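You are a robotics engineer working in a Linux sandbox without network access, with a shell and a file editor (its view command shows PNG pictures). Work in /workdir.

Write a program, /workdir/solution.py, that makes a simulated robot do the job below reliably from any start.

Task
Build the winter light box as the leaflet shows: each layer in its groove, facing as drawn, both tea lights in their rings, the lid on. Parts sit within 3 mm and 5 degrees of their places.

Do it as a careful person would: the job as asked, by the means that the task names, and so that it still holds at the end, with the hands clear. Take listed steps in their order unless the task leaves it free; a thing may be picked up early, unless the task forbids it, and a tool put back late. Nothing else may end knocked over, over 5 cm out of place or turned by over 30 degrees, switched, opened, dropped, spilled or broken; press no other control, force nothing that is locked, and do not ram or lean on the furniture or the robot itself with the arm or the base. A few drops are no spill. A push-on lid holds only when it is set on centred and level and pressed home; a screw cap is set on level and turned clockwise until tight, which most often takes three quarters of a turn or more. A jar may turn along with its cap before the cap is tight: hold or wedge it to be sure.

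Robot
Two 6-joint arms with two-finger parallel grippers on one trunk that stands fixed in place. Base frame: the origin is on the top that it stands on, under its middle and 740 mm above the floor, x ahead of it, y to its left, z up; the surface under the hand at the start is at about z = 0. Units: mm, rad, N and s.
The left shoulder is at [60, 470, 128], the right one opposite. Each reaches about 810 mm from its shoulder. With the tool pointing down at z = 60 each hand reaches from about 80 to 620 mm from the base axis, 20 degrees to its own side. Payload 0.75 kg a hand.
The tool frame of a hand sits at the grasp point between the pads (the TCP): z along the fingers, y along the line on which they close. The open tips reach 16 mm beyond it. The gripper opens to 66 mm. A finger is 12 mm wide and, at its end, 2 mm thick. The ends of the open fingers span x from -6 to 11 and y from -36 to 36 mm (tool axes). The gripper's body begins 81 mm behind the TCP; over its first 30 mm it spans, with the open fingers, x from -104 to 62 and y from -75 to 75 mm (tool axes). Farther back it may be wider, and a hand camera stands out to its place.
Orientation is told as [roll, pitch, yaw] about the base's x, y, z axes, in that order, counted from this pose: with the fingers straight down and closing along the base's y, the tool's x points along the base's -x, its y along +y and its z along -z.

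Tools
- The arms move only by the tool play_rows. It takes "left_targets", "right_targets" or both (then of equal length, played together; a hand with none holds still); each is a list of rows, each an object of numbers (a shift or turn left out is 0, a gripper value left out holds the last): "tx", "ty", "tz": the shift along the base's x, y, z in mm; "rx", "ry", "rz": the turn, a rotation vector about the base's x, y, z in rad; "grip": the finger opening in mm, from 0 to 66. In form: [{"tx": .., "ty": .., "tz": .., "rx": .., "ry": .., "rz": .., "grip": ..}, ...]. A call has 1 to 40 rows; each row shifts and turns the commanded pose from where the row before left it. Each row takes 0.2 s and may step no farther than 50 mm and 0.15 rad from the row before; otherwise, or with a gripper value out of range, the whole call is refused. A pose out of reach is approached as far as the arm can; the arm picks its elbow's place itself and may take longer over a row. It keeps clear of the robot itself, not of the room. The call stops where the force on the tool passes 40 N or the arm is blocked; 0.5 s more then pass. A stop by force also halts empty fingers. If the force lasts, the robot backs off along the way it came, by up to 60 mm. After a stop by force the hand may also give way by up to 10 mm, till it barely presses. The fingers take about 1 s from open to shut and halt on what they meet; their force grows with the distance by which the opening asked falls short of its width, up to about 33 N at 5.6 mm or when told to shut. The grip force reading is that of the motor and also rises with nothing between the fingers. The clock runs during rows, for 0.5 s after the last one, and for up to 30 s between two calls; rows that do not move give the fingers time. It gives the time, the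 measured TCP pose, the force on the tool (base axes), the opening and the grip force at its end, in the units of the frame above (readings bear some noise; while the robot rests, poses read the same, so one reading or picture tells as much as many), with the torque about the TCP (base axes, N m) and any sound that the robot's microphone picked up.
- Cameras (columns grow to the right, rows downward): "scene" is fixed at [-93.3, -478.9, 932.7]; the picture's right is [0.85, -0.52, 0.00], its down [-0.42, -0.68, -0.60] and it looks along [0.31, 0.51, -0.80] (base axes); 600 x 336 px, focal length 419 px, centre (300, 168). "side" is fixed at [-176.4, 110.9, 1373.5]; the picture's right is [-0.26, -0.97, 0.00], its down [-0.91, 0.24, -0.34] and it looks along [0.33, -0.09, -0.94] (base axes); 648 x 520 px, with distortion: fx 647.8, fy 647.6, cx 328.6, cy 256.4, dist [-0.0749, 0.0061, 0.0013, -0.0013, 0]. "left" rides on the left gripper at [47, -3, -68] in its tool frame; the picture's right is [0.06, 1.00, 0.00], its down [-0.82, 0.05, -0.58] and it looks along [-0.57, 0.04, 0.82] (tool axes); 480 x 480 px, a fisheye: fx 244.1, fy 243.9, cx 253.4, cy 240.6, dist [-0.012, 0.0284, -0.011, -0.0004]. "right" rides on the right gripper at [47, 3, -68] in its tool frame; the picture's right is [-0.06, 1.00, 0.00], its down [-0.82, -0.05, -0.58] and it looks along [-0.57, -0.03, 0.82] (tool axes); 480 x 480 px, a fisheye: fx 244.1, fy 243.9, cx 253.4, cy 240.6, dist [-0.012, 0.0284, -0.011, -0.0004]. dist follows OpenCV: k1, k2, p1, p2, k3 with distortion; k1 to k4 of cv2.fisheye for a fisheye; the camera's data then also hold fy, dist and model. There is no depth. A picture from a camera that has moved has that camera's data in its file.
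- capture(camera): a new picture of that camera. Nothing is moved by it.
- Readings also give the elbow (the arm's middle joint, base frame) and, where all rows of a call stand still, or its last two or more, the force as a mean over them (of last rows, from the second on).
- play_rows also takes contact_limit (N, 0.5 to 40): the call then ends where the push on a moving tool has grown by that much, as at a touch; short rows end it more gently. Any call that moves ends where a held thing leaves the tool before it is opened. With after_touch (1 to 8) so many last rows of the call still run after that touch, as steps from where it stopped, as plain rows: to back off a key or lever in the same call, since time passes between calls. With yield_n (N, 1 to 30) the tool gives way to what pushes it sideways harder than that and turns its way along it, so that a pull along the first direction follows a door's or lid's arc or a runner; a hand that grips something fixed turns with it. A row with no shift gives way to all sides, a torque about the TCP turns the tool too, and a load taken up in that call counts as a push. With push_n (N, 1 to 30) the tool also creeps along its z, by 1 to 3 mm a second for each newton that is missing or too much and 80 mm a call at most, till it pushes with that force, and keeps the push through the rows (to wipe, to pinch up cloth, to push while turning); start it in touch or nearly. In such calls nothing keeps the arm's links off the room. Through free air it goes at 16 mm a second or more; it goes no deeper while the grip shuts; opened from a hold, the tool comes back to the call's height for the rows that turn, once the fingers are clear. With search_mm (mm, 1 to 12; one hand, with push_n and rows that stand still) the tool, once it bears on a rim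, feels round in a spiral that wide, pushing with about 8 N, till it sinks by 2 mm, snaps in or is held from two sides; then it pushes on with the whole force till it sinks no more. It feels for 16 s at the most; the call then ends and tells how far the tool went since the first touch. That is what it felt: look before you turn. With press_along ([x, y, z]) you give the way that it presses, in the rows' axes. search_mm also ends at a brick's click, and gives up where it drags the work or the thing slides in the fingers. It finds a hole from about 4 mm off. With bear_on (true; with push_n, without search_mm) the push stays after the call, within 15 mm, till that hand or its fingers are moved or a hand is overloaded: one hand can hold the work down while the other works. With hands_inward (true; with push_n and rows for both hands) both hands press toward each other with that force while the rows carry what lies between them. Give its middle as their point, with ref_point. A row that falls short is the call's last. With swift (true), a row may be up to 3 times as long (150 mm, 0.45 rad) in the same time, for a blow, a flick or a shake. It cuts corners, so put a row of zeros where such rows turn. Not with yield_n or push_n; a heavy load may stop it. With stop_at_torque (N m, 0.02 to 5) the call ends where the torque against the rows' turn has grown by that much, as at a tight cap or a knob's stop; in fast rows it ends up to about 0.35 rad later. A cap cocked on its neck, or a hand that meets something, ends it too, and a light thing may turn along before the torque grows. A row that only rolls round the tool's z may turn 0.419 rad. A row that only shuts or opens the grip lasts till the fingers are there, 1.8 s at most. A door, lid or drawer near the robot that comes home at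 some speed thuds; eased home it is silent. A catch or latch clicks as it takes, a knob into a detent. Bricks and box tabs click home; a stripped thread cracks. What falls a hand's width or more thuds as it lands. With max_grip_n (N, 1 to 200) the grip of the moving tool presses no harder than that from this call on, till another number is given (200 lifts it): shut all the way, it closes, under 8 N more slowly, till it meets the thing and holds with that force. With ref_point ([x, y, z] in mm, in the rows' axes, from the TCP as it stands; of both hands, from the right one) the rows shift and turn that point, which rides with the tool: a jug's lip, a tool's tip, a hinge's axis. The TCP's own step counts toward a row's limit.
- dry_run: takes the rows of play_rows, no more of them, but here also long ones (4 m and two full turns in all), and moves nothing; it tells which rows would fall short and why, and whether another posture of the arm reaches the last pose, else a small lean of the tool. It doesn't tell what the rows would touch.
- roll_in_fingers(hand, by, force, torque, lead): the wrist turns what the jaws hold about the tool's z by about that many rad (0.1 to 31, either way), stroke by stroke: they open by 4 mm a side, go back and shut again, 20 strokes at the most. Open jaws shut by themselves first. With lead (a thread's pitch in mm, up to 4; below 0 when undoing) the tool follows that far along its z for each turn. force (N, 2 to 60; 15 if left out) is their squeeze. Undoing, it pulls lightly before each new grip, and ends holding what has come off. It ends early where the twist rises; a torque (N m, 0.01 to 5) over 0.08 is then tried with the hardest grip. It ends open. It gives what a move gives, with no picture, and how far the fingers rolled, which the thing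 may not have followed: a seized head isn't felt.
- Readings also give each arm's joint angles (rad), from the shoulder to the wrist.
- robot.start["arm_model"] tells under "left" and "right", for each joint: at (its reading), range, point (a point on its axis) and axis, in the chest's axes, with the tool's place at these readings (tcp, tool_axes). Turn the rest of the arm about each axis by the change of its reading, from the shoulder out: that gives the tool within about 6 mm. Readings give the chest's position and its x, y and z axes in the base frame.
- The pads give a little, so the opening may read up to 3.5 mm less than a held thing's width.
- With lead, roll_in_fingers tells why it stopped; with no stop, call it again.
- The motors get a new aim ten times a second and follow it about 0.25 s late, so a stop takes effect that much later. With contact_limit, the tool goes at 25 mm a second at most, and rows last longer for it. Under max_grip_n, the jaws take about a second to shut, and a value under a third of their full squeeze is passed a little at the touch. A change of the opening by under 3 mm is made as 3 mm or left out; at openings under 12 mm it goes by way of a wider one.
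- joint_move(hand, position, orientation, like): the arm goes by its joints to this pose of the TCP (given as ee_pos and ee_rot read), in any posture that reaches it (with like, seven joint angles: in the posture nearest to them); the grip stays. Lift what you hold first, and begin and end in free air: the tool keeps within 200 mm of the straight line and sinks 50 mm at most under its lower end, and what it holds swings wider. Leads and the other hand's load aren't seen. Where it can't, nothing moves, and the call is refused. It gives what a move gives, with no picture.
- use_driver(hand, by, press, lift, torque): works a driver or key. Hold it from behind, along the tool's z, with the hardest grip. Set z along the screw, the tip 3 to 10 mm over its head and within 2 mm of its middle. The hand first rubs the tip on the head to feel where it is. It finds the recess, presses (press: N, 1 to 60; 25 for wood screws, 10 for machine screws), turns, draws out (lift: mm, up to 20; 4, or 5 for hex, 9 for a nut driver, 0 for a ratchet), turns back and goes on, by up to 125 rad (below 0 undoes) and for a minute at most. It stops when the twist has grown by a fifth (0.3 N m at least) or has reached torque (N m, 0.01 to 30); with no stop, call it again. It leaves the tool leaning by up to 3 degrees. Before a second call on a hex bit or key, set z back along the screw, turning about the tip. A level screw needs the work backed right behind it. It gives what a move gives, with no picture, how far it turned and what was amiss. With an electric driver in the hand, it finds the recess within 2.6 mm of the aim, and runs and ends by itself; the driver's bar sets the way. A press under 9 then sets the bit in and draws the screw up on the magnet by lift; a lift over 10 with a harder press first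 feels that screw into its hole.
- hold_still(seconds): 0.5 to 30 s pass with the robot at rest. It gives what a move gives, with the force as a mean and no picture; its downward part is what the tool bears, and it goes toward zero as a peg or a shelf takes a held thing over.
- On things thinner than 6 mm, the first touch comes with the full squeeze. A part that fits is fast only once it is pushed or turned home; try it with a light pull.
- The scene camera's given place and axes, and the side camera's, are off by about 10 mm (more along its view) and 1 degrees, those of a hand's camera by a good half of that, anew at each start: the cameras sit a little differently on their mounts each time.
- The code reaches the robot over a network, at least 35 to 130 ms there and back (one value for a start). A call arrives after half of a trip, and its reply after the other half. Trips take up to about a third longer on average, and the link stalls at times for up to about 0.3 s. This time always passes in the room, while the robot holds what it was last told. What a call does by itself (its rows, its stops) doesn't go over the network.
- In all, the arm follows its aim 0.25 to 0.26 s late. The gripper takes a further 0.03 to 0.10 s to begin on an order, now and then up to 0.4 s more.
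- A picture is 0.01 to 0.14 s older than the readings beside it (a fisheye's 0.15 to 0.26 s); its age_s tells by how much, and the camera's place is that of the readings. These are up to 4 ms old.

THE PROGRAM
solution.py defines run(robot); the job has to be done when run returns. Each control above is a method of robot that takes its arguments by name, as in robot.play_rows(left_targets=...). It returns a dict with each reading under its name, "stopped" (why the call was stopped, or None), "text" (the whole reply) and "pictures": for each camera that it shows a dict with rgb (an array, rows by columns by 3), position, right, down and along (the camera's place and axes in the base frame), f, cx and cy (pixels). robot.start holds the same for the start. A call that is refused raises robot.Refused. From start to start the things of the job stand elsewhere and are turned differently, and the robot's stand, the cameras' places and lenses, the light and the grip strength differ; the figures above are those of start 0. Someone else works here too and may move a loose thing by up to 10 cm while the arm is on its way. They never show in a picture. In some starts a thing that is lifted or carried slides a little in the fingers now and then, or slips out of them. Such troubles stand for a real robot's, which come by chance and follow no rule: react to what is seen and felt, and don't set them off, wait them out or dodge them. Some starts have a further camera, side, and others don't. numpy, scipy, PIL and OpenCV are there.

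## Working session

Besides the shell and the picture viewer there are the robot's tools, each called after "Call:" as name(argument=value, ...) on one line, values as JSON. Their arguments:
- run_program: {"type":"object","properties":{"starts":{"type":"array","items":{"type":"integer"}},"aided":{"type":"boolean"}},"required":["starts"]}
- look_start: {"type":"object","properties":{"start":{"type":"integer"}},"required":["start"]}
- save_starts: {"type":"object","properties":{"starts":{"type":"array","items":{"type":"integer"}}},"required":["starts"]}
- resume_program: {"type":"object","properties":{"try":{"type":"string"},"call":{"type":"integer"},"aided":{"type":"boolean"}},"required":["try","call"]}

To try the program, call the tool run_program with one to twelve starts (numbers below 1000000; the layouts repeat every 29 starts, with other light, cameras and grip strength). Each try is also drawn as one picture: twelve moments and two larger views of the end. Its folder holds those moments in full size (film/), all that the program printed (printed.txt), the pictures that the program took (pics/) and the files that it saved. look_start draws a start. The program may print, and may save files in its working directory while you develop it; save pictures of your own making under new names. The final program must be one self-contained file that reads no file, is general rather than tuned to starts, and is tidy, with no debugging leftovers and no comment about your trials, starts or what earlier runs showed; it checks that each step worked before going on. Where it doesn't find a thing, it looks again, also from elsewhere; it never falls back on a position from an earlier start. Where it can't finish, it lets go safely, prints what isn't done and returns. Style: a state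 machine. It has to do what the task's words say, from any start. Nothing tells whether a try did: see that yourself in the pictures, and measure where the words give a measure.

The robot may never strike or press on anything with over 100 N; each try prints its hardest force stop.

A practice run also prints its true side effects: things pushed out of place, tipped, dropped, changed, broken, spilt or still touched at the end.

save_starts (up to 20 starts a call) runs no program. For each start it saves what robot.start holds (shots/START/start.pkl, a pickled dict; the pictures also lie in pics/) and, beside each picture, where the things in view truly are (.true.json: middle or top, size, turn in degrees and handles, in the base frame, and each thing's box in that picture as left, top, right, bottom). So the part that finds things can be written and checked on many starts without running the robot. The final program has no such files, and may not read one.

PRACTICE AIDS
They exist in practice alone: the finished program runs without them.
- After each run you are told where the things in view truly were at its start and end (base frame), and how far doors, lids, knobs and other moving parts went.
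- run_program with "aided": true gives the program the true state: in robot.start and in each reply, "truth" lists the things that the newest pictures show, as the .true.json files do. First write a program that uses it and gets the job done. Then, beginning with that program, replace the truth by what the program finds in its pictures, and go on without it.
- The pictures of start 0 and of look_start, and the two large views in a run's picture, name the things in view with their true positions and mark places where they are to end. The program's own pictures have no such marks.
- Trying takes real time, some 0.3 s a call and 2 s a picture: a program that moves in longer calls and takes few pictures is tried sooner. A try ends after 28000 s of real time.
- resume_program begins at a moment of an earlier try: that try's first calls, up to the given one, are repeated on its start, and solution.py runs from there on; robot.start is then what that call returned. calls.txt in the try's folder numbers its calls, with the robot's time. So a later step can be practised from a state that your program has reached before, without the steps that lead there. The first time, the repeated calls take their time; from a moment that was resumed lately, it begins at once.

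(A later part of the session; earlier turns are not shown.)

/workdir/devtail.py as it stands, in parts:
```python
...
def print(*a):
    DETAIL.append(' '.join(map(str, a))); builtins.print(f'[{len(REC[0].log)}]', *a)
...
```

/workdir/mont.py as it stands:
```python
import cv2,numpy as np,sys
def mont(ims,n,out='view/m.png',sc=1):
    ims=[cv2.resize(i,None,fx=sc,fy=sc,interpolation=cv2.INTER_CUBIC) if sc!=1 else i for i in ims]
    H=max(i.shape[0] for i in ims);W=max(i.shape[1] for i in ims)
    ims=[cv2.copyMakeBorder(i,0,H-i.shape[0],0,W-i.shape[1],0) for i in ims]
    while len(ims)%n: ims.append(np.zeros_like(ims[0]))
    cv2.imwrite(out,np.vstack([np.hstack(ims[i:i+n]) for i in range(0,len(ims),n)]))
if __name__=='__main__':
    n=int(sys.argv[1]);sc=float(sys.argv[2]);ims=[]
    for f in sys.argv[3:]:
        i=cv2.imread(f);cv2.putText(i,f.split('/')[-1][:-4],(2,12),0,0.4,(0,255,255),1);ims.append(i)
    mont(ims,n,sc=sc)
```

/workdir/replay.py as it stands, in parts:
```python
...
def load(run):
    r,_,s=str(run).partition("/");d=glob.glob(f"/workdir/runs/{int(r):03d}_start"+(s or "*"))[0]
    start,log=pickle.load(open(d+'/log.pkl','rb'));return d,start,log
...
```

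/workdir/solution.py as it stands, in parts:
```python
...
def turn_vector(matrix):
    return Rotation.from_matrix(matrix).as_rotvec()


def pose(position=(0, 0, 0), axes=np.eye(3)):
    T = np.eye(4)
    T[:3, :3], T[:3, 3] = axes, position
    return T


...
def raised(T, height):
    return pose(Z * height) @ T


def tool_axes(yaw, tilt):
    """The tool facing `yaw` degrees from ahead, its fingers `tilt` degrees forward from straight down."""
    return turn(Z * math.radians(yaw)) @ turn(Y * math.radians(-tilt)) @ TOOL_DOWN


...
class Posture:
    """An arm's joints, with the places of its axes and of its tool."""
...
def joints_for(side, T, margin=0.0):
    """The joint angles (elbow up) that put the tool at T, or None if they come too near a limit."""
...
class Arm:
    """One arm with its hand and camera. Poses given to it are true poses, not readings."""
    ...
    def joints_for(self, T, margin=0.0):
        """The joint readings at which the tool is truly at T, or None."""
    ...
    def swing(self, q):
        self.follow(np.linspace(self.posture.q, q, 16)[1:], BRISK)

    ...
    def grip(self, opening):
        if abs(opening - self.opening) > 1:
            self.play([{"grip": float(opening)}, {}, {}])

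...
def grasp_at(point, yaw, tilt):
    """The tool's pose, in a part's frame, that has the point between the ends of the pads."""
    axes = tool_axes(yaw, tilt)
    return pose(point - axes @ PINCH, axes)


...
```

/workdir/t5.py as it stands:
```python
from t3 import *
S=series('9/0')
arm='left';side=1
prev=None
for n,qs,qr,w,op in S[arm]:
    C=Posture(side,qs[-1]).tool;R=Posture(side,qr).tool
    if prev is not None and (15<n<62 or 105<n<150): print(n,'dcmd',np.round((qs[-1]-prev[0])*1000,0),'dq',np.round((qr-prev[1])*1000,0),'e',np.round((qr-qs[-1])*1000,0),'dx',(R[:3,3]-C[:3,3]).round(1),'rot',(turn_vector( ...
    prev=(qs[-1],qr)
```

```bash
cd /workdir && cat src/75_plan.py src/80_machine.py; cat devtail.py src/devtail.py 2>/dev/null
```

```text
# ---------------------------------------------------------------------------
# Choosing grasps, routes and places to watch from
# ---------------------------------------------------------------------------
class Obstacles:
    """All that one arm has to keep clear of; `tools` are the poses that the other hand will take."""

    def __init__(self, scene, arm, ignore=None, tools=None):
        other = arm.partner
        joints = [other.posture.q] if tools is None else [other.joints_for(tool) for tool in tools]
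        nodes = [scene.trunk] + [n for q in joints if q is not None for n in other.bulk(Posture(other.side, q))]
        nodes += [t for t in scene.things() if t is not ignore and t is not arm.held]
        nodes += [scene.leaflet] if scene.things() else []
        into = np.array([inverse(n.world) for n in nodes for _ in n.shape.boxes])
        boxes = np.vstack([n.shape.boxes for n in nodes])
        self.axes = into[:, :3, :3].reshape(-1, 3).T
        self.shift = (into[:, :3, 3] - boxes.mean(1)).ravel()
        self.half = (boxes[:, 1] - boxes[:, 0]) / 2
        self.arm = arm

    def distances(self, points):
        gaps = np.abs(points @ self.axes + self.shift).reshape(len(points), -1, 3) - self.half
        return np.linalg.norm(np.maximum(gaps, 0), axis=2).min(1)

    def clearance(self, posture, tool, body):
        """The room that is left around the forearm and the body (points that ride on the tool)."""
        hand = apply(tool, body)
        forearm = np.linspace(posture.joints[2], posture.joints[4], 9)
        distances = self.distances(np.vstack([forearm, hand]))
        above_table = np.minimum(hand[:len(HAND.points), 2].min() - BOARD_TOP, hand[:, 2].min() + 12)
        return min(distances[:9].min() - 40, distances[9:].min(), above_table)

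    def cost(self, tools, body, room=1.0):
        """How awkward these poses of the tool are; infinite if one is out of reach or too tight."""
        total = 0.0
        for tool in tools:
            q = self.arm.joints_for(tool, 0.06)
            if q is None or q[4] < 0.3:
                return math.inf
            posture = Posture(self.arm.side, q)
            clearance = self.clearance(posture, tool, body)
            if clearance < room or math.dist(posture.joints[4][:2], posture.joints[0][:2]) < 125:
                return math.inf
            total += (40 / min(clearance, 22) + 10 * max(0.0, 0.95 - q[2]) + 10 * max(0.0, q[2] - 2.7)
                      + 0.7 * abs(q[3]) + 0.4 * abs(q[5]))
        return total / len(tools)


def hand_points(opening, held=None):
    """Points on the hand, on its fingers, and between them or on what they hold, in the tool's axes."""
    between = grid((-2, 7.8), np.linspace(-opening / 2, opening / 2, 2 + int(opening / 2.5)), [17.7])
    return np.vstack([HAND.points, *finger_hulls(opening), apply(held.T, held.shape.points[::4]) if held else between])


class Plan:
    """Which arm takes a part, how it holds it, and by which way it brings it to a seat in `frame`."""

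    def __init__(self, cost, arm=None, grasp=None, opening=None, frame=None, seat=None, way=None):
        self.cost, self.arm, self.grasp, self.opening = cost, arm, grasp, opening
        self.frame, self.seat, self.way = frame, seat, way
        self.setbacks = 0

    def target(self, T):
        return self.frame.world @ self.seat @ T


class Planner:
    """Chooses how the arms go about the work without touching anything else."""

    def __init__(self, scene):
        self.scene = scene

    def transfer(self, part, start, frame, seat, tight, failed):
        """The best plan to bring the part from `start` to a seat in the frame; a tight one asks for less room."""
        opening, room = (part.release_width + 1, 1.0) if tight else (part.open_width, part.room)
        open_body, shut_body = hand_points(opening), hand_points(part.release_width - 4)
        best = Plan(math.inf)
        for arm in self.scene.arms:
            obstacles, known, picks = Obstacles(self.scene, arm, part, tools=[]), {}, []
            way = part.way_in(arm.side) if frame is self.scene.case else part.way_down()
            for grasp, cost in part.grasps(arm.side):
                cost += sum(3 for plan in failed if plan.arm is arm and effort(plan.grasp, grasp) < 30)
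                picks.append((cost + obstacles.cost([start @ grasp, raised(start @ grasp, part.lift)], open_body, room / 2), grasp))
            for pick_cost, grasp in sorted(picks, key=lambda pick: pick[0]):
                for yaw in part.turns if pick_cost < best.cost else ():
                    turned = seat @ flat_pose(0, 0, math.radians(yaw))
                    tools = [frame.world @ turned @ T @ grasp for T in (way.stages[-1].T, way.near, way.over)]
                    key = np.rint(tools[0] * 50).astype(int).tobytes()
                    if key not in known:
                        known[key] = obstacles.cost(tools, shut_body, room)
                    if pick_cost + known[key] < best.cost:
                        best = Plan(pick_cost + known[key], arm, grasp, opening, frame, turned, way)
        return best

    def plan(self, part, failed):
        """A plan to bring the part to its seat or, failing that, to a free spot from where it can go on."""
        scene = self.scene
        obstacles = Obstacles(scene, scene.arms[0], part, tools=[])
        spots = [spot for spot in part.stopovers
                 if obstacles.distances(apply(scene.kit.T @ spot, part.shape.points)).min() > 8]
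        for tight in (False, True):
            plan = self.transfer(part, part.world, scene.case, part.seat, tight, failed)
            for spot in spots:
                if not plan.arm and self.transfer(part, scene.kit.T @ spot, scene.case, part.seat, False, []).arm:
                    plan = self.transfer(part, part.world, scene.kit, spot, tight, failed)
            if plan.arm:
                return plan
        raise Setback(f"there is no way to take the {part.name} to its place")

    def travel(self, arm, tool):
        """Brings the tool to a pose by the clearest of a few routes, lower or higher."""
        start, goal = arm.posture.q, arm.joints_for(tool)
        if goal is None:
            raise Setback(f"the {arm.name} arm cannot reach there")
        if np.abs(goal - start).max() < 0.015:
            return
        obstacles, body = Obstacles(self.scene, arm), hand_points(arm.opening, arm.held)

        def above(q, height):
            higher = joints_for(arm.side, raised(Posture(arm.side, q).tool, height), 0.08)
            return q - np.array([0, height / 450, 0, 0, 0, 0]) if higher is None else higher

        def leg_cost(a, b, touch_cost=1e5):
            count = math.ceil(np.abs((b - a) * (500, 500, 400, 250, 250, 120)).max() / 18)
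            postures = [Posture(arm.side, q) for q in np.linspace(a, b, count + 1)[1:]]
            clearances = np.array([obstacles.clearance(p, arm.tool_at(p), body) for p in postures])
            return count + (np.maximum(30 - clearances, 0) ** 2).sum() / 10 + touch_cost * (clearances < 1).sum()

        heights = (0, 50, 110, 180)
        ups = [(above(start, h), leg_cost(start, above(start, h), 1e3)) for h in heights]
        downs = [(above(goal, h), leg_cost(above(goal, h), goal)) for h in heights]
        least, route = 1e5, None
        for (up, up_cost), (down, down_cost) in sorted([(u, d) for u in ups for d in downs], key=lambda r: r[0][1] + r[1][1]):
            if up_cost + down_cost < least and (cost := up_cost + down_cost + leg_cost(up, down)) < least:
                least, route = cost, (up, down, goal)
        if route is None:
            raise Setback(f"no clear route for the {arm.name} arm")
        for q in route:
            if np.abs(q - start).max() > 0.005:
                arm.swing(q)
                start = q

    def park(self, arm):
        rest = pose((290, 430 * arm.side, 270), tool_axes(0, 0))
        if effort(arm.hand.T, rest) > 40:
            self.travel(arm, rest)

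    def watch_pose(self, worker, tools):
        """The pose from which the other hand's camera adds most to what the worker's own camera tells."""
        scene, part, watcher = self.scene, worker.held, worker.partner
        obstacles, body = Obstacles(scene, watcher, tools=tools), hand_points(WIDE_OPEN)
        focus = apply(part.world, part.marks).mean(0) - 15 * Z
        thing = Node(part.world, shape=part.shape)

        def information(arm, tool):
            eye = Node(tool @ arm.mount, picture=arm.lens)
            others = [n for n in scene.blockers(arm.hand) if n is not part] + [thing]
            total = block_diag(np.linalg.inv(spread(3, 0.5)), np.zeros((6, 6)))
            for seen in (thing, scene.case):
                _, normal, J = Sighting(eye, seen, others).linearise([eye, thing])
                rows = np.einsum("ni,nij->nj", normal, J)
                total += rows.T @ rows / 4
            return total[6:, 6:] - total[6:, :6] @ np.linalg.solve(total[:6, :6], total[:6, 6:])

        known = information(worker, worker.hand.T) / 4 + np.linalg.inv(spread(4, 3))
        slopes = point_slopes(thing, apply(thing.T, part.marks))
        least, best = math.inf, None
        for yaw, tilt, distance in grid(range(-180, 180, 20), (25, 40, 55), (170, 215, 265)):
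            axes = tool_axes(yaw, tilt)
            tool = pose(focus - axes @ (watcher.mount[:3, 3] + distance * unit(np.array([-0.12, 0, 1]))), axes)
            awkward = obstacles.cost([tool], body, room=28)
            if awkward < 8:
                cov = np.linalg.inv(known + information(watcher, tool))
                doubt = np.einsum("nij,jk,nik->", slopes, cov, slopes) * (1 + 0.15 * awkward)
                if doubt < least:
                    least, best = doubt, tool
        return best
# ---------------------------------------------------------------------------
# The state machine
# ---------------------------------------------------------------------------
class State(Enum):
    SURVEY = auto()
    CHOOSE = auto()
    SEEK = auto()
    APPROACH = auto()
    GRASP = auto()
    CARRY = auto()
    ALIGN = auto()
    INSERT = auto()
    RELEASE = auto()
    CHECK = auto()
    INSPECT = auto()
    RECOVER = auto()
    GIVE_UP = auto()
    DONE = auto()


# Where the left hand looks from, as x, y, z and yaw; the right hand mirrors them.
LOOKOUTS = [(200, 250, 290, -90), (250, 200, 300, 0), (360, 260, 290, -120), (230, 150, 270, -60), (380, 400, 290, -30)]
SETBACKS_PER_PART, SETBACKS_PER_GRASP = 20, 6


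def lookout(arm, index):
    x, y, z, yaw = LOOKOUTS[index % len(LOOKOUTS)]
    return pose((x, y * arm.side, z), tool_axes(yaw * arm.side, 0))


class Builder:
    """Takes the parts in the leaflet's order; each state's method returns the next state."""

    def __init__(self, robot):
        left, right = self.arms = [Arm(robot, "left"), Arm(robot, "right")]
        left.partner, right.partner = right, left
        self.scene = Scene(self.arms)
        self.planner = Planner(self.scene)
        self.troubles = (Setback, robot.Refused, np.linalg.LinAlgError)
        self.setbacks = Counter()
        self.part = self.plan = self.origin = None
        self.lookers, self.failed_plans = [], []

    def run(self):
        state = State.SURVEY
        while state is not State.DONE:
            try:
                state = getattr(self, state.name.lower())()
            except self.troubles as trouble:
                print(f"Setback in {state.name}: {trouble}")
                self.setbacks[self.part] += 1
                state = State.RECOVER if self.setbacks[self.part] < SETBACKS_PER_PART else State.GIVE_UP

    def survey(self):
        """Both hands look down on the table and find the kit and its parts."""
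        for arm in self.arms:
            self.planner.travel(arm, lookout(arm, self.setbacks[None]))
            arm.find_mount()
        self.scene.locate_kit()
        self.scene.look(self.arms)
        self.scene.find_loose_parts()
        self.scene.pair_lights()
        return State.CHOOSE

    def choose(self):
        """Picks the first part that is not in its seat."""
        part = next((part for part in self.scene.parts if not self.scene.seated(part)), None)
        if part is not self.part:
            self.part, self.failed_plans = part, []
        self.plan = None
        if part is None:
            return State.INSPECT
        return State.SEEK if part.T is None else State.APPROACH

    def seek(self):
        """Looks for the part from one lookout after another."""
        for index in range(len(LOOKOUTS)):
            for arm in self.arms:
                with suppress(Setback):
                    self.planner.travel(arm, lookout(arm, index))
                    arm.grip(WIDE_OPEN)
                    self.scene.look([arm])
                    if self.scene.find(self.part):
                        return State.CHOOSE
        print(f"The {self.part.name} is not to be found.")
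        return State.GIVE_UP

    def approach(self):
        """Chooses a grasp and brings the open fingers down around the part, looking on the way."""
        part, scene = self.part, self.scene
        self.plan = self.planner.plan(part, self.failed_plans)
        arm, grasp = self.plan.arm, self.plan.grasp
        self.planner.park(arm.partner)
        self.planner.travel(arm, raised(part.world @ grasp, part.hover))
        arm.grip(self.plan.opening)
        for height, leeway, within in ((14, 12, 4.0), (0, 6, 1.3)):
            expected = part.world
            if not scene.look_at([arm], part) or not part.has_colour(scene):
                scene.find(part)
            if part.T is None or np.abs(part.miss(expected)).max() > leeway:
                raise Setback(f"the {part.name} is not where it was")
            if scene.seated(part):
                return State.CHOOSE
            arm.settle(raised(part.world @ grasp, height), within)
        return State.GRASP

    def grasp(self):
        """Shuts the fingers, lifts the part and sees how it lies in them."""
        part, arm = self.part, self.plan.arm
        arm.grip(0)
        if not part.fills(arm.opening):
            raise Setback(f"the fingers missed the {part.name}")
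        self.origin = part.T
        part.T, part.parent, arm.held = inverse(arm.hand.T) @ part.world, arm.hand, part
        arm.rise(part.lift)
        self.lookers = [arm]
        self.watch()
        self.scene.find_loose_parts()
        return State.CARRY

    def carry(self):
        """Brings the part over its seat, and the other hand to where it can watch."""
        arm, way = self.plan.arm, self.plan.way
        self.lookers = [arm]
        self.planner.travel(arm, self.tool_for(way.over))
        self.watch()
        if np.abs(self.miss(way.over)).max() > 12:
            raise Setback(f"the {self.part.name} is not over its seat")
        arm.glide(self.tool_for(way.near))
        place = self.planner.watch_pose(arm, [self.tool_for(T) for T in (way.over, way.near, np.eye(4))])
        if place is not None:
            self.planner.travel(arm.partner, place)
            arm.partner.grip(WIDE_OPEN)
            self.lookers.append(arm.partner)
        self.watch()
        return State.ALIGN

    def align(self):
        """Corrects until the part hangs squarely just short of its seat."""
        if not any(self.step_to(self.plan.way.lined_up) for _ in range(12)):
            raise Setback(f"the {self.part.name} does not line up")
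        return State.INSERT

    def insert(self):
        """Lowers the part stage by stage; it has snagged if it stays too high."""
        for stage in self.plan.way.stages:
            for _ in range(4):
                if self.step_to(stage):
                    break
                if self.miss(stage.T)[:, 2].max() > stage.snag:
                    raise Setback(f"the {self.part.name} has snagged")
        return State.RELEASE

    def release(self):
        """Opens the fingers a little and draws them straight up."""
        part, arm = self.part, self.plan.arm
        arm.grip(part.release_width)
        self.let_go(inverse(self.scene.kit.T) @ self.plan.target(np.eye(4)))
        arm.rise(14, GENTLE)
        arm.rise(part.hover - 14)
        return State.CHECK

    def check(self):
        """Looks, from two heights if need be, whether the part has stayed where it was put."""
        part, scene = self.part, self.scene
        put = part.T
        for height in (0, 25):
            self.plan.arm.rise(height)
            part.T = put
            seen = scene.look_at(self.lookers, part)
            if seen and (self.plan.frame is scene.kit or scene.seated(part)):
                return State.CHOOSE
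        if not seen:
            scene.find(part)
        raise Setback(f"the {part.name} does not sit right")

    def inspect(self):
        """With the hands clear, looks whether all that can be seen is still in its seat."""
        for arm in self.arms:
            self.planner.park(arm)
        for arm in self.arms:
            self.planner.travel(arm, lookout(arm, 0))
            arm.grip(WIDE_OPEN)
        self.scene.look(self.arms)
        for part in self.scene.parts:
            if self.scene.gone([part], self.scene.seen, 40) and not (self.scene.find(part) and self.scene.seated(part)):
                raise Setback(f"the {part.name} has left its seat")
        print("The light box is built.")
        return State.DONE

    def recover(self):
        """Gets the working hand clear and goes on from the step that suits what it holds."""
        part, plan = self.part, self.plan
        if plan and plan.arm.held and plan.arm.opening < EMPTY:
            self.let_go(None)
        if plan and plan.arm.held:
            plan.setbacks += 1
            if plan.setbacks > 2 * SETBACKS_PER_GRASP:
                return State.GIVE_UP
            plan.arm.rise(-self.miss(plan.way.near)[:, 2].min())
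            if plan.setbacks == SETBACKS_PER_GRASP:
                self.failed_plans.append(plan)
                plan.frame, plan.seat, plan.way = self.scene.kit, self.origin, part.way_down()
            return State.ALIGN if len(self.lookers) == 2 and plan.setbacks % 3 else State.CARRY
        if plan:
            self.plan = None
            self.failed_plans.append(plan)
            if plan.arm.opening < part.release_width - 1:
                plan.arm.grip(plan.opening)
            plan.arm.rise(part.hover)
        return State.SURVEY if self.scene.kit.T is None or self.setbacks[part] % 8 == 0 else State.CHOOSE

    def give_up(self):
        """Sets down what is held where it came from, gets the hands clear and tells what is left."""
        part = self.part
        for arm in self.arms:
            if arm.held:
                with suppress(*self.troubles):
                    self.planner.travel(arm, raised(self.scene.kit.T @ self.origin @ inverse(part.T), part.lift))
                with suppress(*self.troubles):
                    lowest = apply(part.world, part.marks)[:, 2].min()
                    arm.glide(raised(arm.hand.T, BOARD_TOP - lowest), GENTLE, contact_limit=8)
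                with suppress(*self.troubles):
                    arm.grip(part.release_width)
                    self.let_go(None)
                    arm.rise(part.hover)
            with suppress(*self.troubles):
                self.planner.park(arm)
        left = [part.name for part in self.scene.parts if part.parent is not self.scene.case]
        print("Not done:", ", ".join(left) or "the last look at the box")
        return State.DONE

    def tool_for(self, T):
        """The tool's pose that holds the part at this pose relative to its seat."""
        return self.plan.target(T) @ inverse(self.part.T)

    def miss(self, T):
        return self.part.miss(self.plan.target(T))

    def let_go(self, T):
        """Notes that the part is out of the hand, at this pose in the kit's frame."""
        self.part.T, self.part.parent, self.plan.arm.held = T, self.scene.kit, None

    def watch(self, guided=False):
        """Measures how the part lies in the hand, and where the hand is."""
        part = self.part
        if self.plan.arm.opening < EMPTY:
            raise Setback(f"the {part.name} has slipped out")
        if guided:
            self.scene.look(self.lookers)
            return
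        part.T = before = part.squared()
        if self.scene.look(self.lookers, part, part.doubt_in_hand()) < LIKELY:
            part.T = before
            raise Setback(f"the {part.name} is not seen in the fingers")

    def step_to(self, stage):
        """Moves the part toward a stage; returns whether the pictures then show it there."""
        self.plan.arm.glide(self.tool_for(stage.T), GENTLE)
        self.watch(stage.guided)
        return stage.allows(self.miss(stage.T))


def run(robot):
    Builder(robot).run()


# ======== development only ========
import pickle, time as _time, traceback, builtins
np.set_printoptions(precision=2, suppress=True, linewidth=220)
DETAIL = []
def note(*a): DETAIL.append(' '.join(map(str, a))); ECHO[0] and builtins.print(*a)
def print(*a):
    DETAIL.append(' '.join(map(str, a))); builtins.print(f'[{len(REC[0].log)}]', *a)
ECHO, REC, HOOK = [False], [None], [None]
def deg(d): return np.r_[d[:3], np.degrees(d[3:])]
class Recorder:
    def __init__(s, robot):
        s.r = robot; s.start = robot.start; s.Refused = robot.Refused; s.log = []; s.t = 0
    def __getattr__(s, name):
        def call(**kw):
            o = getattr(s.r, name)(**kw)
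            keep = dict(o)
            if o.get('pictures'):
                keep['pictures'] = {c: {**p, 'rgb': cv2.imencode('.png', np.asarray(p['rgb'], np.uint8))[1]} for c, p in o['pictures'].items()}
            s.log.append((name, kw, keep)); s.t = o.get('time_s', s.t)
            for line in o['text'].split('\n'):
                if line and not line.startswith(('time_s', 'left_', 'right_', 'chest', 'left joints', 'right joints', 'taken', 'truth')): print('>>', line[:200])
            return o
        return call
def _wrap_look(f):
    def look(self, arms, part=None, doubt=None):
        t0 = _time.process_time(); before = [a.hand.T for a in arms]; pT = part.T if part else None
        try: return f(self, arms, part, doubt)
        finally:
            n = len(REC[0].log)
            out = f'   look#{n}'
            for arm, e, b in zip(arms, self.eyes, before):
                S = [s for s in self.seen if s.camera is e]
                g = lambda th: '%.2f/%d' % (support(S, th), sum(len(s.hit) for s in S if s.thing in th))
                d = deg(offset(b, arm.hand.T))
                out += f' | {arm.name[0]} {np.linalg.norm(d[:3]):.1f},{np.linalg.norm(d[3:]):.1f} k{g([self.kit])} c{g([self.case])} p{g([part])}'
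            c = self.case.T
            out += f' | c {c[0,3]:.1f} {c[1,3]:.1f} {math.degrees(yaw_of(c)):.1f}'
            if part and pT is not None and part.T is not None: out += ' dp ' + ' '.join('%.1f' % v for v in deg(offset(pT, part.T)))
            note(out)
            if HOOK[0]: HOOK[0](self, n, part)
    return look
Scene.look = _wrap_look(Scene.look)
def _wrap_find(f):
    def find(self, part):
        r = f(self, part); note('   find', part.name, r and part.world[:3, 3].round(1)); return r
    return find
Scene.find = _wrap_find(Scene.find)
def _wrap_seated(f):
    def seated(self, part):
        T = part.world if part.T is not None and part.parent is self.kit else None
        r = f(self, part)
        if T is not None:
            d = deg(offset(self.case.world @ part.seat, T))
            if np.linalg.norm(d[:3]) < 30: note('   SITS', part.name, r, d.round(1))
        return r
    return seated
Scene.seated = _wrap_seated(Scene.seated)
def _wrap_state(name, f):
    def g(self):
        if name != 'choose': note(f'== {name} {self.part.name if self.part else ""} call {len(REC[0].log)} t={REC[0].t} open {[a.opening for a in self.arms]}')
        r = f(self)
        if name == 'approach' and self.plan:
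            T = self.plan.target(self.plan.grasp)
            note('   plan', self.plan.arm.name, 'cost %.1f' % self.plan.cost, 'seat', self.plan.seat[:3, 3], 'tool z', T[:3, 2], 'x', T[:3, 0])
        return r
    return g
for _s in State:
    if hasattr(Builder, _s.name.lower()): setattr(Builder, _s.name.lower(), _wrap_state(_s.name.lower(), getattr(Builder, _s.name.lower())))
def _wrap_step(f):
    def step_to(self, stage):
        r = f(self, stage)
        note('      stage z %.1f' % stage.T[2, 3], 'miss', ' '.join(str(v.round(1)) for v in self.miss(stage.T)), 'OK' if r else '')
        return r
    return step_to
Builder.step_to = _wrap_step(Builder.step_to)
_run = run
def run(robot):
    rec = REC[0] = Recorder(robot); ECHO[0] = type(robot).__name__ == 'Replay'
    try: _run(rec)
    except Exception: print(traceback.format_exc())
    print('cpu %.0f t %.0f' % (_time.process_time(), rec.t))
    if not ECHO[0]:
        pickle.dump((robot.start, rec.log), open('log.pkl', 'wb')); open('detail.txt', 'w').write('\n'.join(DETAIL) + '\n')
```

```bash
cd /workdir && ls; ls runs 2>/dev/null | tail; for s in 4 21; do f=$(ls -d */013*/*$s 2>/dev/null | head -3); echo $f; done; cat replay.py state.py | head -120
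```

```text
build.py
cams.pkl
casemove.py
colours.pkl
dev.py
devtail.py
exp1.py
exp2.py
fake.py
finger.pkl
kin.py
lim.py
mont.py
old
pics
pics.py
replay.py
runs
shots
solution.py
src
start0
state.py
summ2.py
t1.py
t10.py
t11.py
t12.py
t13.py
t14.py
t15.py
t16.py
t17.py
t18.py
t19.py
t2.py
t20.py
t3.py
t4.py
t5.py
t6.py
t7.py
t8.py
t9.py
tr.py
view
views.py
views0.pkl
views0b.pkl
013_start13
013_start2
013_start21
013_start25
013_start28
013_start3
013_start4
013_start6
013_start7
013_start9


"""replay.py RUN [own] [show=12,14] : replays the logged replies through the current (or the run's own) solution"""
import sys,glob,pickle,cv2,numpy as np
from mont import mont
def load(run):
    r,_,s=str(run).partition("/");d=glob.glob(f"/workdir/runs/{int(r):03d}_start"+(s or "*"))[0]
    start,log=pickle.load(open(d+'/log.pkl','rb'));return d,start,log
def decode(o):
    o=dict(o)
    if o.get('pictures'): o['pictures']={c:{**p,'rgb':cv2.imdecode(p['rgb'],-1)} for c,p in o['pictures'].items()}
    return o
class End(BaseException): pass
class Replay:
    replay=True
    class Refused(Exception): pass
    def __init__(s,start,log,stop=None): s.start=start;s.log=log;s.i=0;s.stop=stop or len(log)
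    def __getattr__(s,name):
        def call(**kw):
            if s.i>=s.stop: raise End()
            n,k,o=s.log[s.i]
            if n!=name or set(k)-{'max_grip_n'}!=set(kw)-{'max_grip_n'} or k.get('camera')!=kw.get('camera'): print('DIVERGED at',s.i,n,list(k),name,list(kw));raise End()
            s.i+=1;return decode(o)
        return call
def draw(cam,sights,sc=2,crop=None,gain=1.25):
    im=cv2.resize(np.clip(cam.picture.rgb[:,:,::-1]*gain,0,255).astype(np.uint8),None,fx=sc,fy=sc,interpolation=cv2.INTER_CUBIC)
    for s in sights:
        if s.camera is not cam or not len(s.points): continue
        uv,n,_=s.linearise([])
        for (u,v),k in zip((uv+.5)*sc-.5,s.hit): cv2.circle(im,(int(round(u*4)),int(round(v*4))),4,(0,255,0) if k else (255,0,255),-1,cv2.LINE_AA,2)
    if crop: im=im[crop[1]*sc:crop[3]*sc,crop[0]*sc:crop[2]*sc]
    return np.ascontiguousarray(im)
if __name__=='__main__':
    d,start,log=load(sys.argv[1]);opt=dict(a.split('=') for a in sys.argv[2:] if '=' in a)
    G={'__name__':'sol'};f=d+'/solution.py' if 'own' in sys.argv else '/workdir/solution.py'
    exec(compile(open(f).read(),f,'exec'),G)
    show=[int(v) for v in opt.get('show','').split(',') if v];ims=[]
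    def hook(sc,n,part):
        if n in show:
            for e in sc.eyes:
                im=draw(e,sc.seen,2,(0,0,480,400));cv2.putText(im,str(n),(10,30),0,1,(0,255,255),2);ims.append(im)
    G['HOOK'][0]=hook
    try: G['run'](Replay(start,log,max(show) if show else int(opt.get('stop',0))))
    except End: pass
    if ims: mont(ims,2 if len(ims)<=4 else 3,sc=1 if len(ims)<=4 else .66)
"""replays a run with its own code up to a call and hands back the builder (G = that code's globals)"""
from replay import *
def state_at(run,n,own=True):
    d,start,log=load(run);G={'__name__':'sol'};f=d+'/solution.py' if own else '/workdir/solution.py'
    exec(compile(open(f).read(),f,'exec'),G)
    rec=G['REC'][0]=G['Recorder'](Replay(start,log,n));G['print']=lambda *a:None
    b=G['Builder'](rec)
    try: b.run()
    except End: pass
    return b,G
```

```bash
cd /workdir && for s in 4 21; do echo "--- $s"; grep -n -B8 -A8 "not over its seat" runs/013_start$s/detail.txt | cut -c1-200; done
```

```text
--- 4
267-== approach white layer call 384 t=569.4 open [7.8, 65.9]
268-   look#388 | l 0.3,0.1 k0.97/260 c0.77/132 p0.00/0 | c -2.8 2.3 -5.1
269-   look#390 | l 0.8,0.1 k0.93/233 c0.81/112 p0.00/0 | c -2.6 2.1 -5.1
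270-   plan left cost 9.6 seat [-58.   0.  60.] tool z [-0.03 -0.47 -0.88] x [ 0.05  0.88 -0.47]
271-== grasp white layer call 391 t=594.1 open [31.4, 65.9]
272-   look#394 | l 0.6,0.1 k0.96/231 c0.78/111 p0.57/129 | c -2.9 2.8 -5.2 dp -0.1 -8.3 -0.8 -4.9 -0.5 0.3
273-== carry white layer call 394 t=599.9 open [1.9, 65.9]
274-   look#396 | l 0.8,0.1 k0.92/132 c0.93/282 p0.92/130 | c -2.5 3.8 -5.1 dp 0.0 8.7 3.1 4.6 -0.1 0.0
275:Setback in CARRY: the white layer is not over its seat
276-== recover white layer call 396 t=604.1 open [1.9, 65.9]
277-== carry white layer call 396 t=604.1 open [1.9, 65.9]
278-   look#398 | l 0.5,0.1 k0.99/125 c0.90/208 p0.83/132 | c -2.6 4.0 -5.1 dp -0.0 0.3 0.6 0.0 -0.1 0.0
279-   look#403 | l 1.0,0.1 k0.97/117 c0.93/235 p0.96/131 | r 1.6,0.2 k0.97/115 c0.92/201 p0.90/151 | c -2.8 3.9 -5.1 dp 0.2 -0.6 -1.9 0.2 -0.0 0.1
280-== align white layer call 403 t=623.5 open [1.9, 65.9]
281-   look#406 | l 0.8,0.2 k0.98/116 c0.95/233 p0.95/133 | r 0.4,0.0 k0.97/113 c0.93/192 p0.91/150 | c -2.8 3.9 -5.1 dp 0.2 -0.0 -0.1 0.1 -0.0 0.1
282-      stage z 100.8 miss [-0.8  0.2 -0.2] [-0.5  0.2 -0.4] [-0.6  0.1 -0.3] OK
283-== insert white layer call 406 t=627.2 open [1.9, 65.9]
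--- 21
239-== approach red layer call 373 t=565.5 open [7.6, 65.9]
240-   look#378 | r 0.6,0.1 k0.94/247 c0.82/50 p0.00/0 | c -2.5 1.7 -0.2
241-   look#380 | r 0.7,0.1 k0.94/249 c0.78/45 p0.00/0 | c -2.4 2.1 -0.2
242-   plan right cost 9.7 seat [-71.   0.  60.] tool z [ 0.    0.34 -0.94] x [-0.   -0.94 -0.34]
243-== grasp red layer call 384 t=595.4 open [7.6, 32.0]
244-   look#387 | r 0.6,0.1 k0.89/160 c0.76/148 p0.67/116 | c -2.6 1.6 -0.1 dp -0.4 8.7 0.2 4.3 0.4 -0.6
245-== carry red layer call 387 t=601.3 open [7.6, 1.8]
246-   look#390 | r 0.7,0.2 k0.93/152 c0.85/264 p0.92/121 | c -2.0 1.5 -0.2 dp -0.2 -9.4 0.3 -4.0 0.5 0.1
247:Setback in CARRY: the red layer is not over its seat
248-== recover red layer call 390 t=608.1 open [7.6, 1.8]
249-== carry red layer call 390 t=608.1 open [7.6, 1.8]
250-   look#393 | r 0.8,0.1 k0.96/176 c0.85/273 p0.93/123 | c -1.9 1.5 -0.2 dp -0.4 -2.4 -0.2 -2.0 0.3 0.4
251-   look#398 | r 0.8,0.2 k0.96/161 c0.89/271 p0.90/127 | l 1.4,0.4 k0.98/85 c0.88/233 p0.88/148 | c -2.6 1.3 -0.3 dp -0.3 -0.5 -2.6 -0.4 0.4 0.2
252-== align red layer call 398 t=626.8 open [65.9, 1.8]
253-   look#401 | r 0.3,0.1 k0.98/163 c0.84/270 p0.92/126 | l 0.7,0.1 k0.99/84 c0.88/230 p0.92/147 | c -2.6 1.3 -0.4 dp -0.3 -0.0 -0.2 -0.1 0.4 0.2
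254-      stage z 100.8 miss [-0.6 -0.6 -1.4] [-0.7 -0.6 -0.5] [-0.6 -0.1 -1. ] OK
255-== insert red layer call 401 t=630.2 open [65.9, 1.8]
```

```bash
cd /workdir && cat runs/013_start9/printed.txt | head -30; grep -n "Setback" runs/013_start*/printed.txt | cut -c1-150 | grep -v start9
```

```text
[56] Setback in CARRY: no clear route for the left arm
[56] Setback in CARRY: no clear route for the left arm
[56] Setback in CARRY: no clear route for the left arm
[56] Setback in CARRY: no clear route for the left arm
[56] Setback in CARRY: no clear route for the left arm
[56] Setback in CARRY: no clear route for the left arm
[56] Setback in CARRY: no clear route for the left arm
[56] Setback in CARRY: no clear route for the left arm
[56] Setback in CARRY: no clear route for the left arm
[56] Setback in CARRY: no clear route for the left arm
[56] Setback in CARRY: no clear route for the left arm
[56] Setback in CARRY: no clear route for the left arm
[56] Setback in CARRY: no clear route for the left arm
[62] Not done: right tea light, blue layer, purple layer, teal layer, green layer, brown layer, white layer, red layer, lid
[62] cpu 21 t 118
runs/013_start11/printed.txt:1:[514] Setback in INSERT: the lid has snagged
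runs/013_start21/printed.txt:1:[390] Setback in CARRY: the red layer is not over its seat
runs/013_start25/printed.txt:1:[38] Setback in INSERT: the left tea light has snagged
runs/013_start25/printed.txt:5:[67] Setback in GRASP: the fingers missed the right tea light
runs/013_start25/printed.txt:6:[232] Setback in INSERT: the teal layer has snagged
runs/013_start3/printed.txt:1:[48] Setback in INSERT: the left tea light has snagged
runs/013_start3/printed.txt:2:[65] Setback in APPROACH: no clear route for the left arm
runs/013_start3/printed.txt:3:[66] Setback in APPROACH: no clear route for the left arm
runs/013_start3/printed.txt:4:[99] Setback in INSERT: the right tea light has snagged
runs/013_start3/printed.txt:5:[334] Setback in INSERT: the brown layer has snagged
runs/013_start4/printed.txt:1:[81] Setback in CHECK: the right tea light does not sit right
runs/013_start4/printed.txt:2:[140] Setback in ALIGN: the right tea light does not line up
runs/013_start4/printed.txt:3:[396] Setback in CARRY: the white layer is not over its seat
runs/013_start4/printed.txt:4:[511] Setback in INSERT: the lid has snagged
runs/013_start6/printed.txt:1:[19] Setback in APPROACH: the left tea light is not where it was
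runs/013_start6/printed.txt:2:[126] Setback in ALIGN: the right tea light does not line up
runs/013_start6/printed.txt:3:[486] Setback in APPROACH: the lid is not where it was
runs/013_start6/printed.txt:4:[492] Setback in APPROACH: the lid is not where it was
runs/013_start7/printed.txt:1:[116] Setback in INSERT: the blue layer has snagged
```

```bash
cd /workdir && ls -la runs/013_start25 runs/013_start28; cat runs/013_start25/printed.txt; tail -5 runs/013_start25/calls.txt; df -h /workdir /tmp | cat; du -sh runs
```

```text
runs/013_start25:
total 132
drwxr-xr-x  4 agent agent  4096 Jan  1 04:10 .
drwxr-xr-x 39 agent agent  4096 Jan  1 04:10 ..
drwxr-xr-x  2 agent agent 20480 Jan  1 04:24 .link
drwxr-xr-x  2 agent agent 12288 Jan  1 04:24 pics
-rw-r--r--  1 agent agent   607 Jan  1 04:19 printed.txt
-rw-r--r--  1 agent agent 82664 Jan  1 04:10 solution.py

runs/013_start28:
total 136
drwxr-xr-x  4 agent agent  4096 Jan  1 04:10 .
drwxr-xr-x 39 agent agent  4096 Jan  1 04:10 ..
drwxr-xr-x  2 agent agent 20480 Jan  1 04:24 .link
drwxr-xr-x  2 agent agent 20480 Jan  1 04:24 pics
-rw-r--r--  1 agent agent     0 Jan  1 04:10 printed.txt
-rw-r--r--  1 agent agent 82664 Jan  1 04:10 solution.py
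[38] Setback in INSERT: the left tea light has snagged
[63] >> left hand out of reach, approached as far as the arm can: row 4 (row 4: the arm would meet the robot's body; short by 3.0 mm and 0.0 rad)
[64] >> left hand out of reach, approached as far as the arm can: row 4 (row 4: the arm would meet the robot's body; short by 4.0 mm and 0.0 rad)
[65] >> left hand out of reach, approached as far as the arm can: row 3 (row 3: the arm would meet the robot's body; short by 3.0 mm and 0.0 rad)
[67] Setback in GRASP: the fingers missed the right tea light
[232] Setback in INSERT: the teal layer has snagged
Filesystem      Size  Used Avail Use% Mounted on
/dev/vda        252G  4.2G   78G   6% /
/dev/vda        252G  4.2G   78G   6% /
2.5G	runstail: cannot open 'runs/013_start25/calls.txt' for reading: No such file or directory
```

```bash
cd /workdir && cat t12.py; python - <<'E'
import json,glob
for s in range(29):
    f=glob.glob(f'shots/{s}/pics/*scene*.true.json')+glob.glob(f'shots/{s}/*scene*.true.json')
    if not f: print(s,'none', glob.glob(f'shots/{s}/*'));continue
    t=json.load(open(f[0]))
    if s==0: print(str(t)[:800])
    break
E
```

```text
"""offline plan feasibility over the layouts"""
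from views import *
class Stub:
    def __init__(s,start): s.start=start
def scene(s):
    st=pickle.load(open(f'shots/{s}/start.pkl','rb'))
    arms=[Arm(Stub(st),n) for n in ('left','right')];arms[0].partner,arms[1].partner=arms[1],arms[0]
    sc=Scene(arms);set_truth(sc,s);sc.pair_lights();return sc
if __name__=='__main__':
  for s in range(int(sys.argv[1]),int(sys.argv[2])):
    sc=scene(s);pl=Planner(sc);out='%2d case %s '%(s,sc.kit.T[:2,3].round());t0=time.time()
    for p in sc.parts:
        try:
            c=pl.plan(p,[])
            ob=Obstacles(sc,c.arm,p,tools=[]);tool=c.target(c.way.stages[-1].T)@c.grasp
            cl=ob.clearance(Posture(c.arm.side,c.arm.joints_for(tool)),tool,hand_points(p.release_width-4))
            out+=' %s:%s%.0f(%.0f%s)%s%s'%(p.name[:2],c.arm.name[0],c.cost,cl,(',%.0f,%.0f'%(abs(apply(c.grasp,PINCH)[1]),math.degrees(math.acos(-c.grasp[2,2])))) if p in sc.layers else '','T' if c.opening!=p.open_width else '','R' if c.frame is sc.kit else '')
        except Setback: out+=' %s:NONE'%p.name[:2]
        p.T,p.parent=p.seat,sc.case
    print(out,'%.0fs'%(time.time()-t0),flush=True)
{'time_s': 0.0, 'things': [{'name': 'red oval layer', 'centre': [328.0, -170.0, 52.0], 'size': [126.0, 3.0, 92.0], 'yaw': -90.0, 'tilt': 0, 'foot_top_z': [6.0, 98.0], 'box': [366, 198, 407, 258]}, {'name': 'white snowman layer', 'centre': [228.0, 230.0, 52.0], 'size': [126.0, 3.0, 92.0], 'yaw': -90.0, 'tilt': 0, 'foot_top_z': [6.0, 98.0], 'box': [252, 109, 277, 160]}, {'name': 'brown cottage layer', 'centre': [378.0, 230.0, 52.0], 'size': [126.0, 3.0, 92.0], 'yaw': -90.0, 'tilt': 0, 'foot_top_z': [6.0, 98.0], 'box': [299, 89, 324, 138]}, {'name': 'green fir layer', 'centre': [278.0, -170.0, 52.0], 'size': [126.0, 3.0, 92.0], 'yaw': -90.0, 'tilt': 0, 'foot_top_z':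 [6.0, 98.0], 'box': [350, 208, 389, 268]}, {'name': 'teal hill layer', 'centre': [278.0, 230.0, 52.0], 'size': [126.0, 3.0, 92.0
```

```bash
cd /workdir && python - <<'E'
import json,glob
for s in range(29):
    th={}
    for f in glob.glob(f'shots/{s}/pics/*.true.json')+glob.glob(f'shots/{s}/*.true.json'):
        for t in json.load(open(f))['things']: th[(t['name'],tuple(t['centre']) if 'centre' in t else None)]=t
    print(s,' '.join(f"{n[:9]}{[round(v) for v in c]}" for (n,c),t in th.items() if c and ('light' in n or 'lid' in n or 'case' in n)))
E
```

```text
0 battery t[126, 328, 25] battery t[170, 249, 25] red case [165, -243, 24] grooved c[225, 30, 57] light box[536, 30, 133]
1 battery t[105, 315, 22] battery t[139, 160, 25] red case [142, -163, 24] grooved c[225, 30, 57]
2 battery t[180, 185, 25] battery t[185, 112, 25] red case [174, -253, 24] grooved c[225, -20, 57] light box[536, -20, 133]
3 battery t[209, 289, 25] battery t[70, 103, 25] red case [84, -179, 24] grooved c[175, -20, 57] light box[486, -20, 133]
4 battery t[177, 334, 25] battery t[106, 332, 25] red case [107, -230, 24] grooved c[175, 30, 57] light box[486, 30, 133]
5 battery t[172, 80, 25] battery t[173, 249, 25] red case [188, -279, 24] grooved c[275, -70, 57] light box[580, -101, 133]
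6 battery t[274, 281, 25] battery t[207, -158, 22] red case [229, -300, 24] grooved c[325, -20, 57] light box[636, -20, 133]
7 battery t[221, 416, 23] battery t[194, 248, 25] red case [195, -88, 24] grooved c[275, 80, 57]
8 battery t[215, 61, 25] battery t[340, 244, 25] red case [229, -328, 24] grooved c[275, -70, 57] light box[586, -70, 133]
9 battery t[104, 82, 22] battery t[167, 353, 25] red case [206, -268, 24] grooved c[225, 30, 57]
10 battery t[185, 300, 25] battery t[123, 169, 25] red case [142, -220, 24] grooved c[225, -20, 57] light box[536, -20, 133]
11 battery t[322, 192, 25] battery t[232, 183, 25] red case [192, -297, 24] grooved c[275, -120, 57] light box[582, -110, 133]
12 battery t[82, 215, 25] battery t[61, 142, 23] red case [88, -231, 24] light box[486, 30, 133] grooved c[175, 30, 57]
13 battery t[190, 188, 25] battery t[228, -191, 25] red case [215, -342, 24] grooved c[275, -70, 57] light box[586, -70, 133]
14 battery t[129, 213, 25] battery t[124, 110, 25] red case [140, -263, 24] grooved c[225, -20, 57] light box[536, -20, 133]
15 battery t[218, 283, 25] battery t[380, 262, 22] red case [105, -269, 24] grooved c[175, -20, 57] light box[486, -20, 133]
16 battery t[187, 232, 25] battery t[204, 337, 25] red case [182, -237, 24]
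17 battery t[274, 294, 25] battery t[110, 168, 23] red case [144, -216, 24] grooved c[225, -20, 57] light box[536, -20, 133]
18 battery t[344, 234, 25] battery t[214, 132, 25] red case [213, -336, 24] grooved c[275, -70, 57] light box[586, -70, 133]
19 battery t[217, 314, 25] battery t[174, 186, 25] red case [169, -154, 24] grooved c[275, 30, 57] light box[586, 30, 133]
20 battery t[119, 249, 25] battery t[155, 90, 25] red case [168, -241, 24] light box[536, -20, 133] grooved c[225, -20, 57]
21 battery t[209, 355, 23] battery t[209, 266, 23] red case [241, -120, 24] grooved c[325, 80, 57]
22 battery t[186, 252, 25] battery t[189, 163, 25] red case [128, -272, 24] light box[533, -30, 133] grooved c[225, -20, 57]
23 battery t[228, 240, 25] battery t[245, 96, 25] red case [284, -315, 24] grooved c[325, -20, 57] light box[632, -24, 133]
24 battery t[284, 287, 25] battery t[187, 105, 25] red case [109, -251, 24] light box[532, -19, 133] grooved c[225, -20, 57]
25 battery t[142, 318, 23] battery t[130, 137, 25] red case [132, -306, 22] grooved c[225, -20, 57] light box[536, -20, 133]
26 battery t[179, 93, 25] battery t[292, 240, 25] red case [200, -285, 24] grooved c[275, -70, 57] light box[586, -70, 133]
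27 battery t[263, 308, 25] battery t[211, 149, 23] red case [290, -304, 24] grooved c[325, -20, 57] light box[636, -20, 133]
28 battery t[283, 342, 25] battery t[206, 124, 22] red case [252, -247, 23] grooved c[325, 30, 57] light box[635, 47, 133]
```

```bash
cd /workdir && ls runs/013_start25/pics | head -30; ls shots/25/pics
```

```text
000_left.json
000_left.png
000_right.json
000_right.png
000_scene.json
000_scene.png
000_side.json
000_side.png
004_left.json
004_left.png
006_left.json
006_left.png
010_right.json
010_right.png
012_right.json
012_right.png
013_left.json
013_left.png
014_right.json
014_right.png
015_left.json
015_left.png
017_right.json
017_right.png
024_left.json
024_left.png
026_left.json
026_left.png
031_left.json
031_left.png
000_left.json
000_left.png
000_left.true.json
000_right.json
000_right.png
000_right.true.json
000_scene.json
000_scene.png
000_scene.true.json
000_side.json
000_side.png
000_side.true.json
```

```bash
cd /workdir && ls runs/013_start25/pics | grep png | sed -n 14,40p | tr '\n' ' '; python - <<'E'
import json,glob,numpy as np
np.set_printoptions(precision=2,suppress=True)
for f in sorted(glob.glob('runs/013_start25/pics/0[4-8]*.json')):
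    j=json.load(open(f));print(f[-14:],np.array(j['position']),np.array(j['along']),np.array(j['right']))
E
```

```text
026_left.png 031_left.png 035_left.png 038_left.png 040_left.png 042_left.png 045_left.png 047_left.png 052_left.png 054_left.png 057_left.png 059_left.png 064_left.png 069_left.png 074_left.png 077_left.png 091_left.png 093_left.png 101_left.png 106_left.png 110_left.png 111_right.png 113_left.png 114_right.png 116_left.png 117_right.png 119_left.png /040_left.json [263.5  53.5 116.5] [ 0.21 -0.54 -0.82] [0.94 0.33 0.03]
/042_left.json [264.   54.8 114. ] [ 0.22 -0.53 -0.82] [0.94 0.33 0.04]
/045_left.json [261.1  53.5 114.6] [ 0.22 -0.53 -0.82] [0.94 0.33 0.03]
/047_left.json [260.3  52.  112.3] [ 0.22 -0.54 -0.82] [0.94 0.33 0.03]
/052_left.json [261.8  52.8 212.6] [ 0.22 -0.53 -0.82] [0.94 0.33 0.03]
/054_left.json [263.   51.8 135.6] [ 0.21 -0.53 -0.82] [0.94 0.33 0.03]
/057_left.json [262.1  53.5 115.3] [ 0.21 -0.53 -0.82] [0.94 0.33 0.03]
/059_left.json [262.5  52.2 107.9] [ 0.21 -0.53 -0.82] [0.94 0.33 0.03]
/064_left.json [262.3  53.7 150.7] [ 0.21 -0.52 -0.83] [0.94 0.33 0.04]
/069_left.json [192.3 299.4 356.8] [ 0.08 -0.57 -0.82] [0.99 0.1  0.03]
/074_left.json [116.5 362.4 132.7] [ 0.36 -0.58 -0.73] [ 0.83  0.56 -0.04]
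/077_left.json [107.7 382.8  86.2] [ 0.41 -0.76 -0.5 ] [ 0.83  0.54 -0.14]
```

```bash
cd /workdir && cp -r src old/src_v4 && cat build.py && cat > exp3.py <<'E'

import pickle
def run(robot):
    arm, other = Arm(robot, "left"), Arm(robot, "right")
    arm.partner, other.partner = other, arm
    arm.swing(joints_for(1, pose((290, 330, 280), tool_axes(0, 0))))
    arm.grip(54)
    rng = np.random.default_rng(1); out = []
    while len(out) < 700:
        near_base = len(out) % 2
        p = np.array([rng.uniform(40, 260), rng.uniform(240, 440), 19.5]) if near_base else np.array([rng.uniform(40, 200), rng.uniform(40, 190), 19.5])
        tool = grasp_at(p, rng.uniform(-180, 180), rng.choice([-12, 0, 12, 22, 32]))
        qs = [joints_for(1, raised(tool, h), 0.06) for h in range(150, -1, -15)]
        if any(q is None or q[4] < 0.3 for q in qs): continue
        P = Posture(1, qs[-1])
        if math.dist(P.joints[4][:2], P.joints[0][:2]) < 110: continue
        path = list(np.linspace(arm.posture.q, qs[0], 15)) + qs[1:]
        tools = [Posture(1, q).tool for q in path]
        rows = [dict(zip(("tx", "ty", "tz", "rx", "ry", "rz"), np.r_[b[:3, 3] - a[:3, 3], turn_vector(b[:3, :3] @ a[:3, :3].T)].tolist())) for a, b in zip(tools, tools[1:])]
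        try: text = robot.dry_run(left_targets=rows)["text"]
        except robot.Refused as e: text = "REFUSED " + str(e)
        out.append((p, tool, path, text))
        if len(out) < 4: print(text)
    pickle.dump(out, open("dry.pkl", "wb"))
E
cat src/*.py exp3.py > solution.py && python -c "import solution"
```

```text
import glob,sys
s='\n\n'.join(open(f).read() for f in sorted(glob.glob('/workdir/src/*.py')))
if 'final' not in sys.argv: s+=open('/workdir/devtail.py').read()
for a in sys.argv[1:]:
    if a.endswith('.py'): s+='\n'+open(a).read()
open('/workdir/solution.py','w').write(s);compile(s,'solution.py','exec');print(len(s.split('\n')),'lines')
```

Call:
run_program(starts=[25], aided=true)

```text
start 25: the program ran to its end; ended at 41 s after 702 calls; force stops 0; side effects: none; picture: runs/014_start25/film.png
truly, at the start (base frame, mm): red oval layer middle [328.0, -220.0, 52.0], turned -90.0 degrees; white snowman layer middle [228.0, 180.0, 52.0], turned -90.0 degrees; brown cottage layer middle [378.0, 180.0, 52.0], turned -90.0 degrees; green fir layer middle [278.0, -220.0, 52.0], turned -90.0 degrees; teal hill layer middle [278.0, 180.0, 52.0], turned -90.0 degrees; purple mountain layer middle [378.0, -220.0, 52.0], turned -90.0 degrees; blue sky layer middle [328.0, 180.0, 52.0], turned -90.0 degrees; battery tea light middle [142.0, 318.0, 23.0], turned 67.0 degrees; battery tea light middle [130.0, 137.0, 25.0], turned -134.0 degrees; red case lid middle [132.0, -306.0, 22.0], turned -46.0 degrees; grooved case middle [225.0, -20.0, 57.0], turned -90.0 degrees; beige project board middle [268.0, -20.0, 11.0], turned -90.0 degrees; light box leaflet middle [536.0, -20.0, 133.0], turned -90.0 degrees
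truly, at the end (base frame, mm): red oval layer middle [328.0, -220.0, 52.0], turned -90.0 degrees; white snowman layer middle [228.0, 180.0, 52.0], turned -90.0 degrees; brown cottage layer middle [378.0, 180.0, 52.0], turned -90.0 degrees; green fir layer middle [278.0, -220.0, 52.0], turned -90.0 degrees; teal hill layer middle [278.0, 180.0, 52.0], turned -90.0 degrees; purple mountain layer middle [378.0, -220.0, 52.0], turned -90.0 degrees; blue sky layer middle [328.0, 180.0, 52.0], turned -90.0 degrees; battery tea light middle [142.0, 318.0, 23.0], turned 67.0 degrees; battery tea light middle [130.0, 137.0, 25.0], turned -134.0 degrees; red case lid middle [132.0, -306.0, 22.0], turned -46.0 degrees; grooved case middle [225.0, -20.0, 57.0], turned -90.0 degrees; beige project board middle [268.0, -20.0, 11.0], turned -90.0 degrees; light box leaflet middle [536.0, -20.0, 133.0], turned -90.0 degrees
every row is in reach
left hand would fall short: row 20, 21, 22, 23, 24 (row 20: the arm would meet the robot's body; short by 8.0 mm and 0.0 rad; no clear posture reaches the last pose from here)
every row is in reach
```

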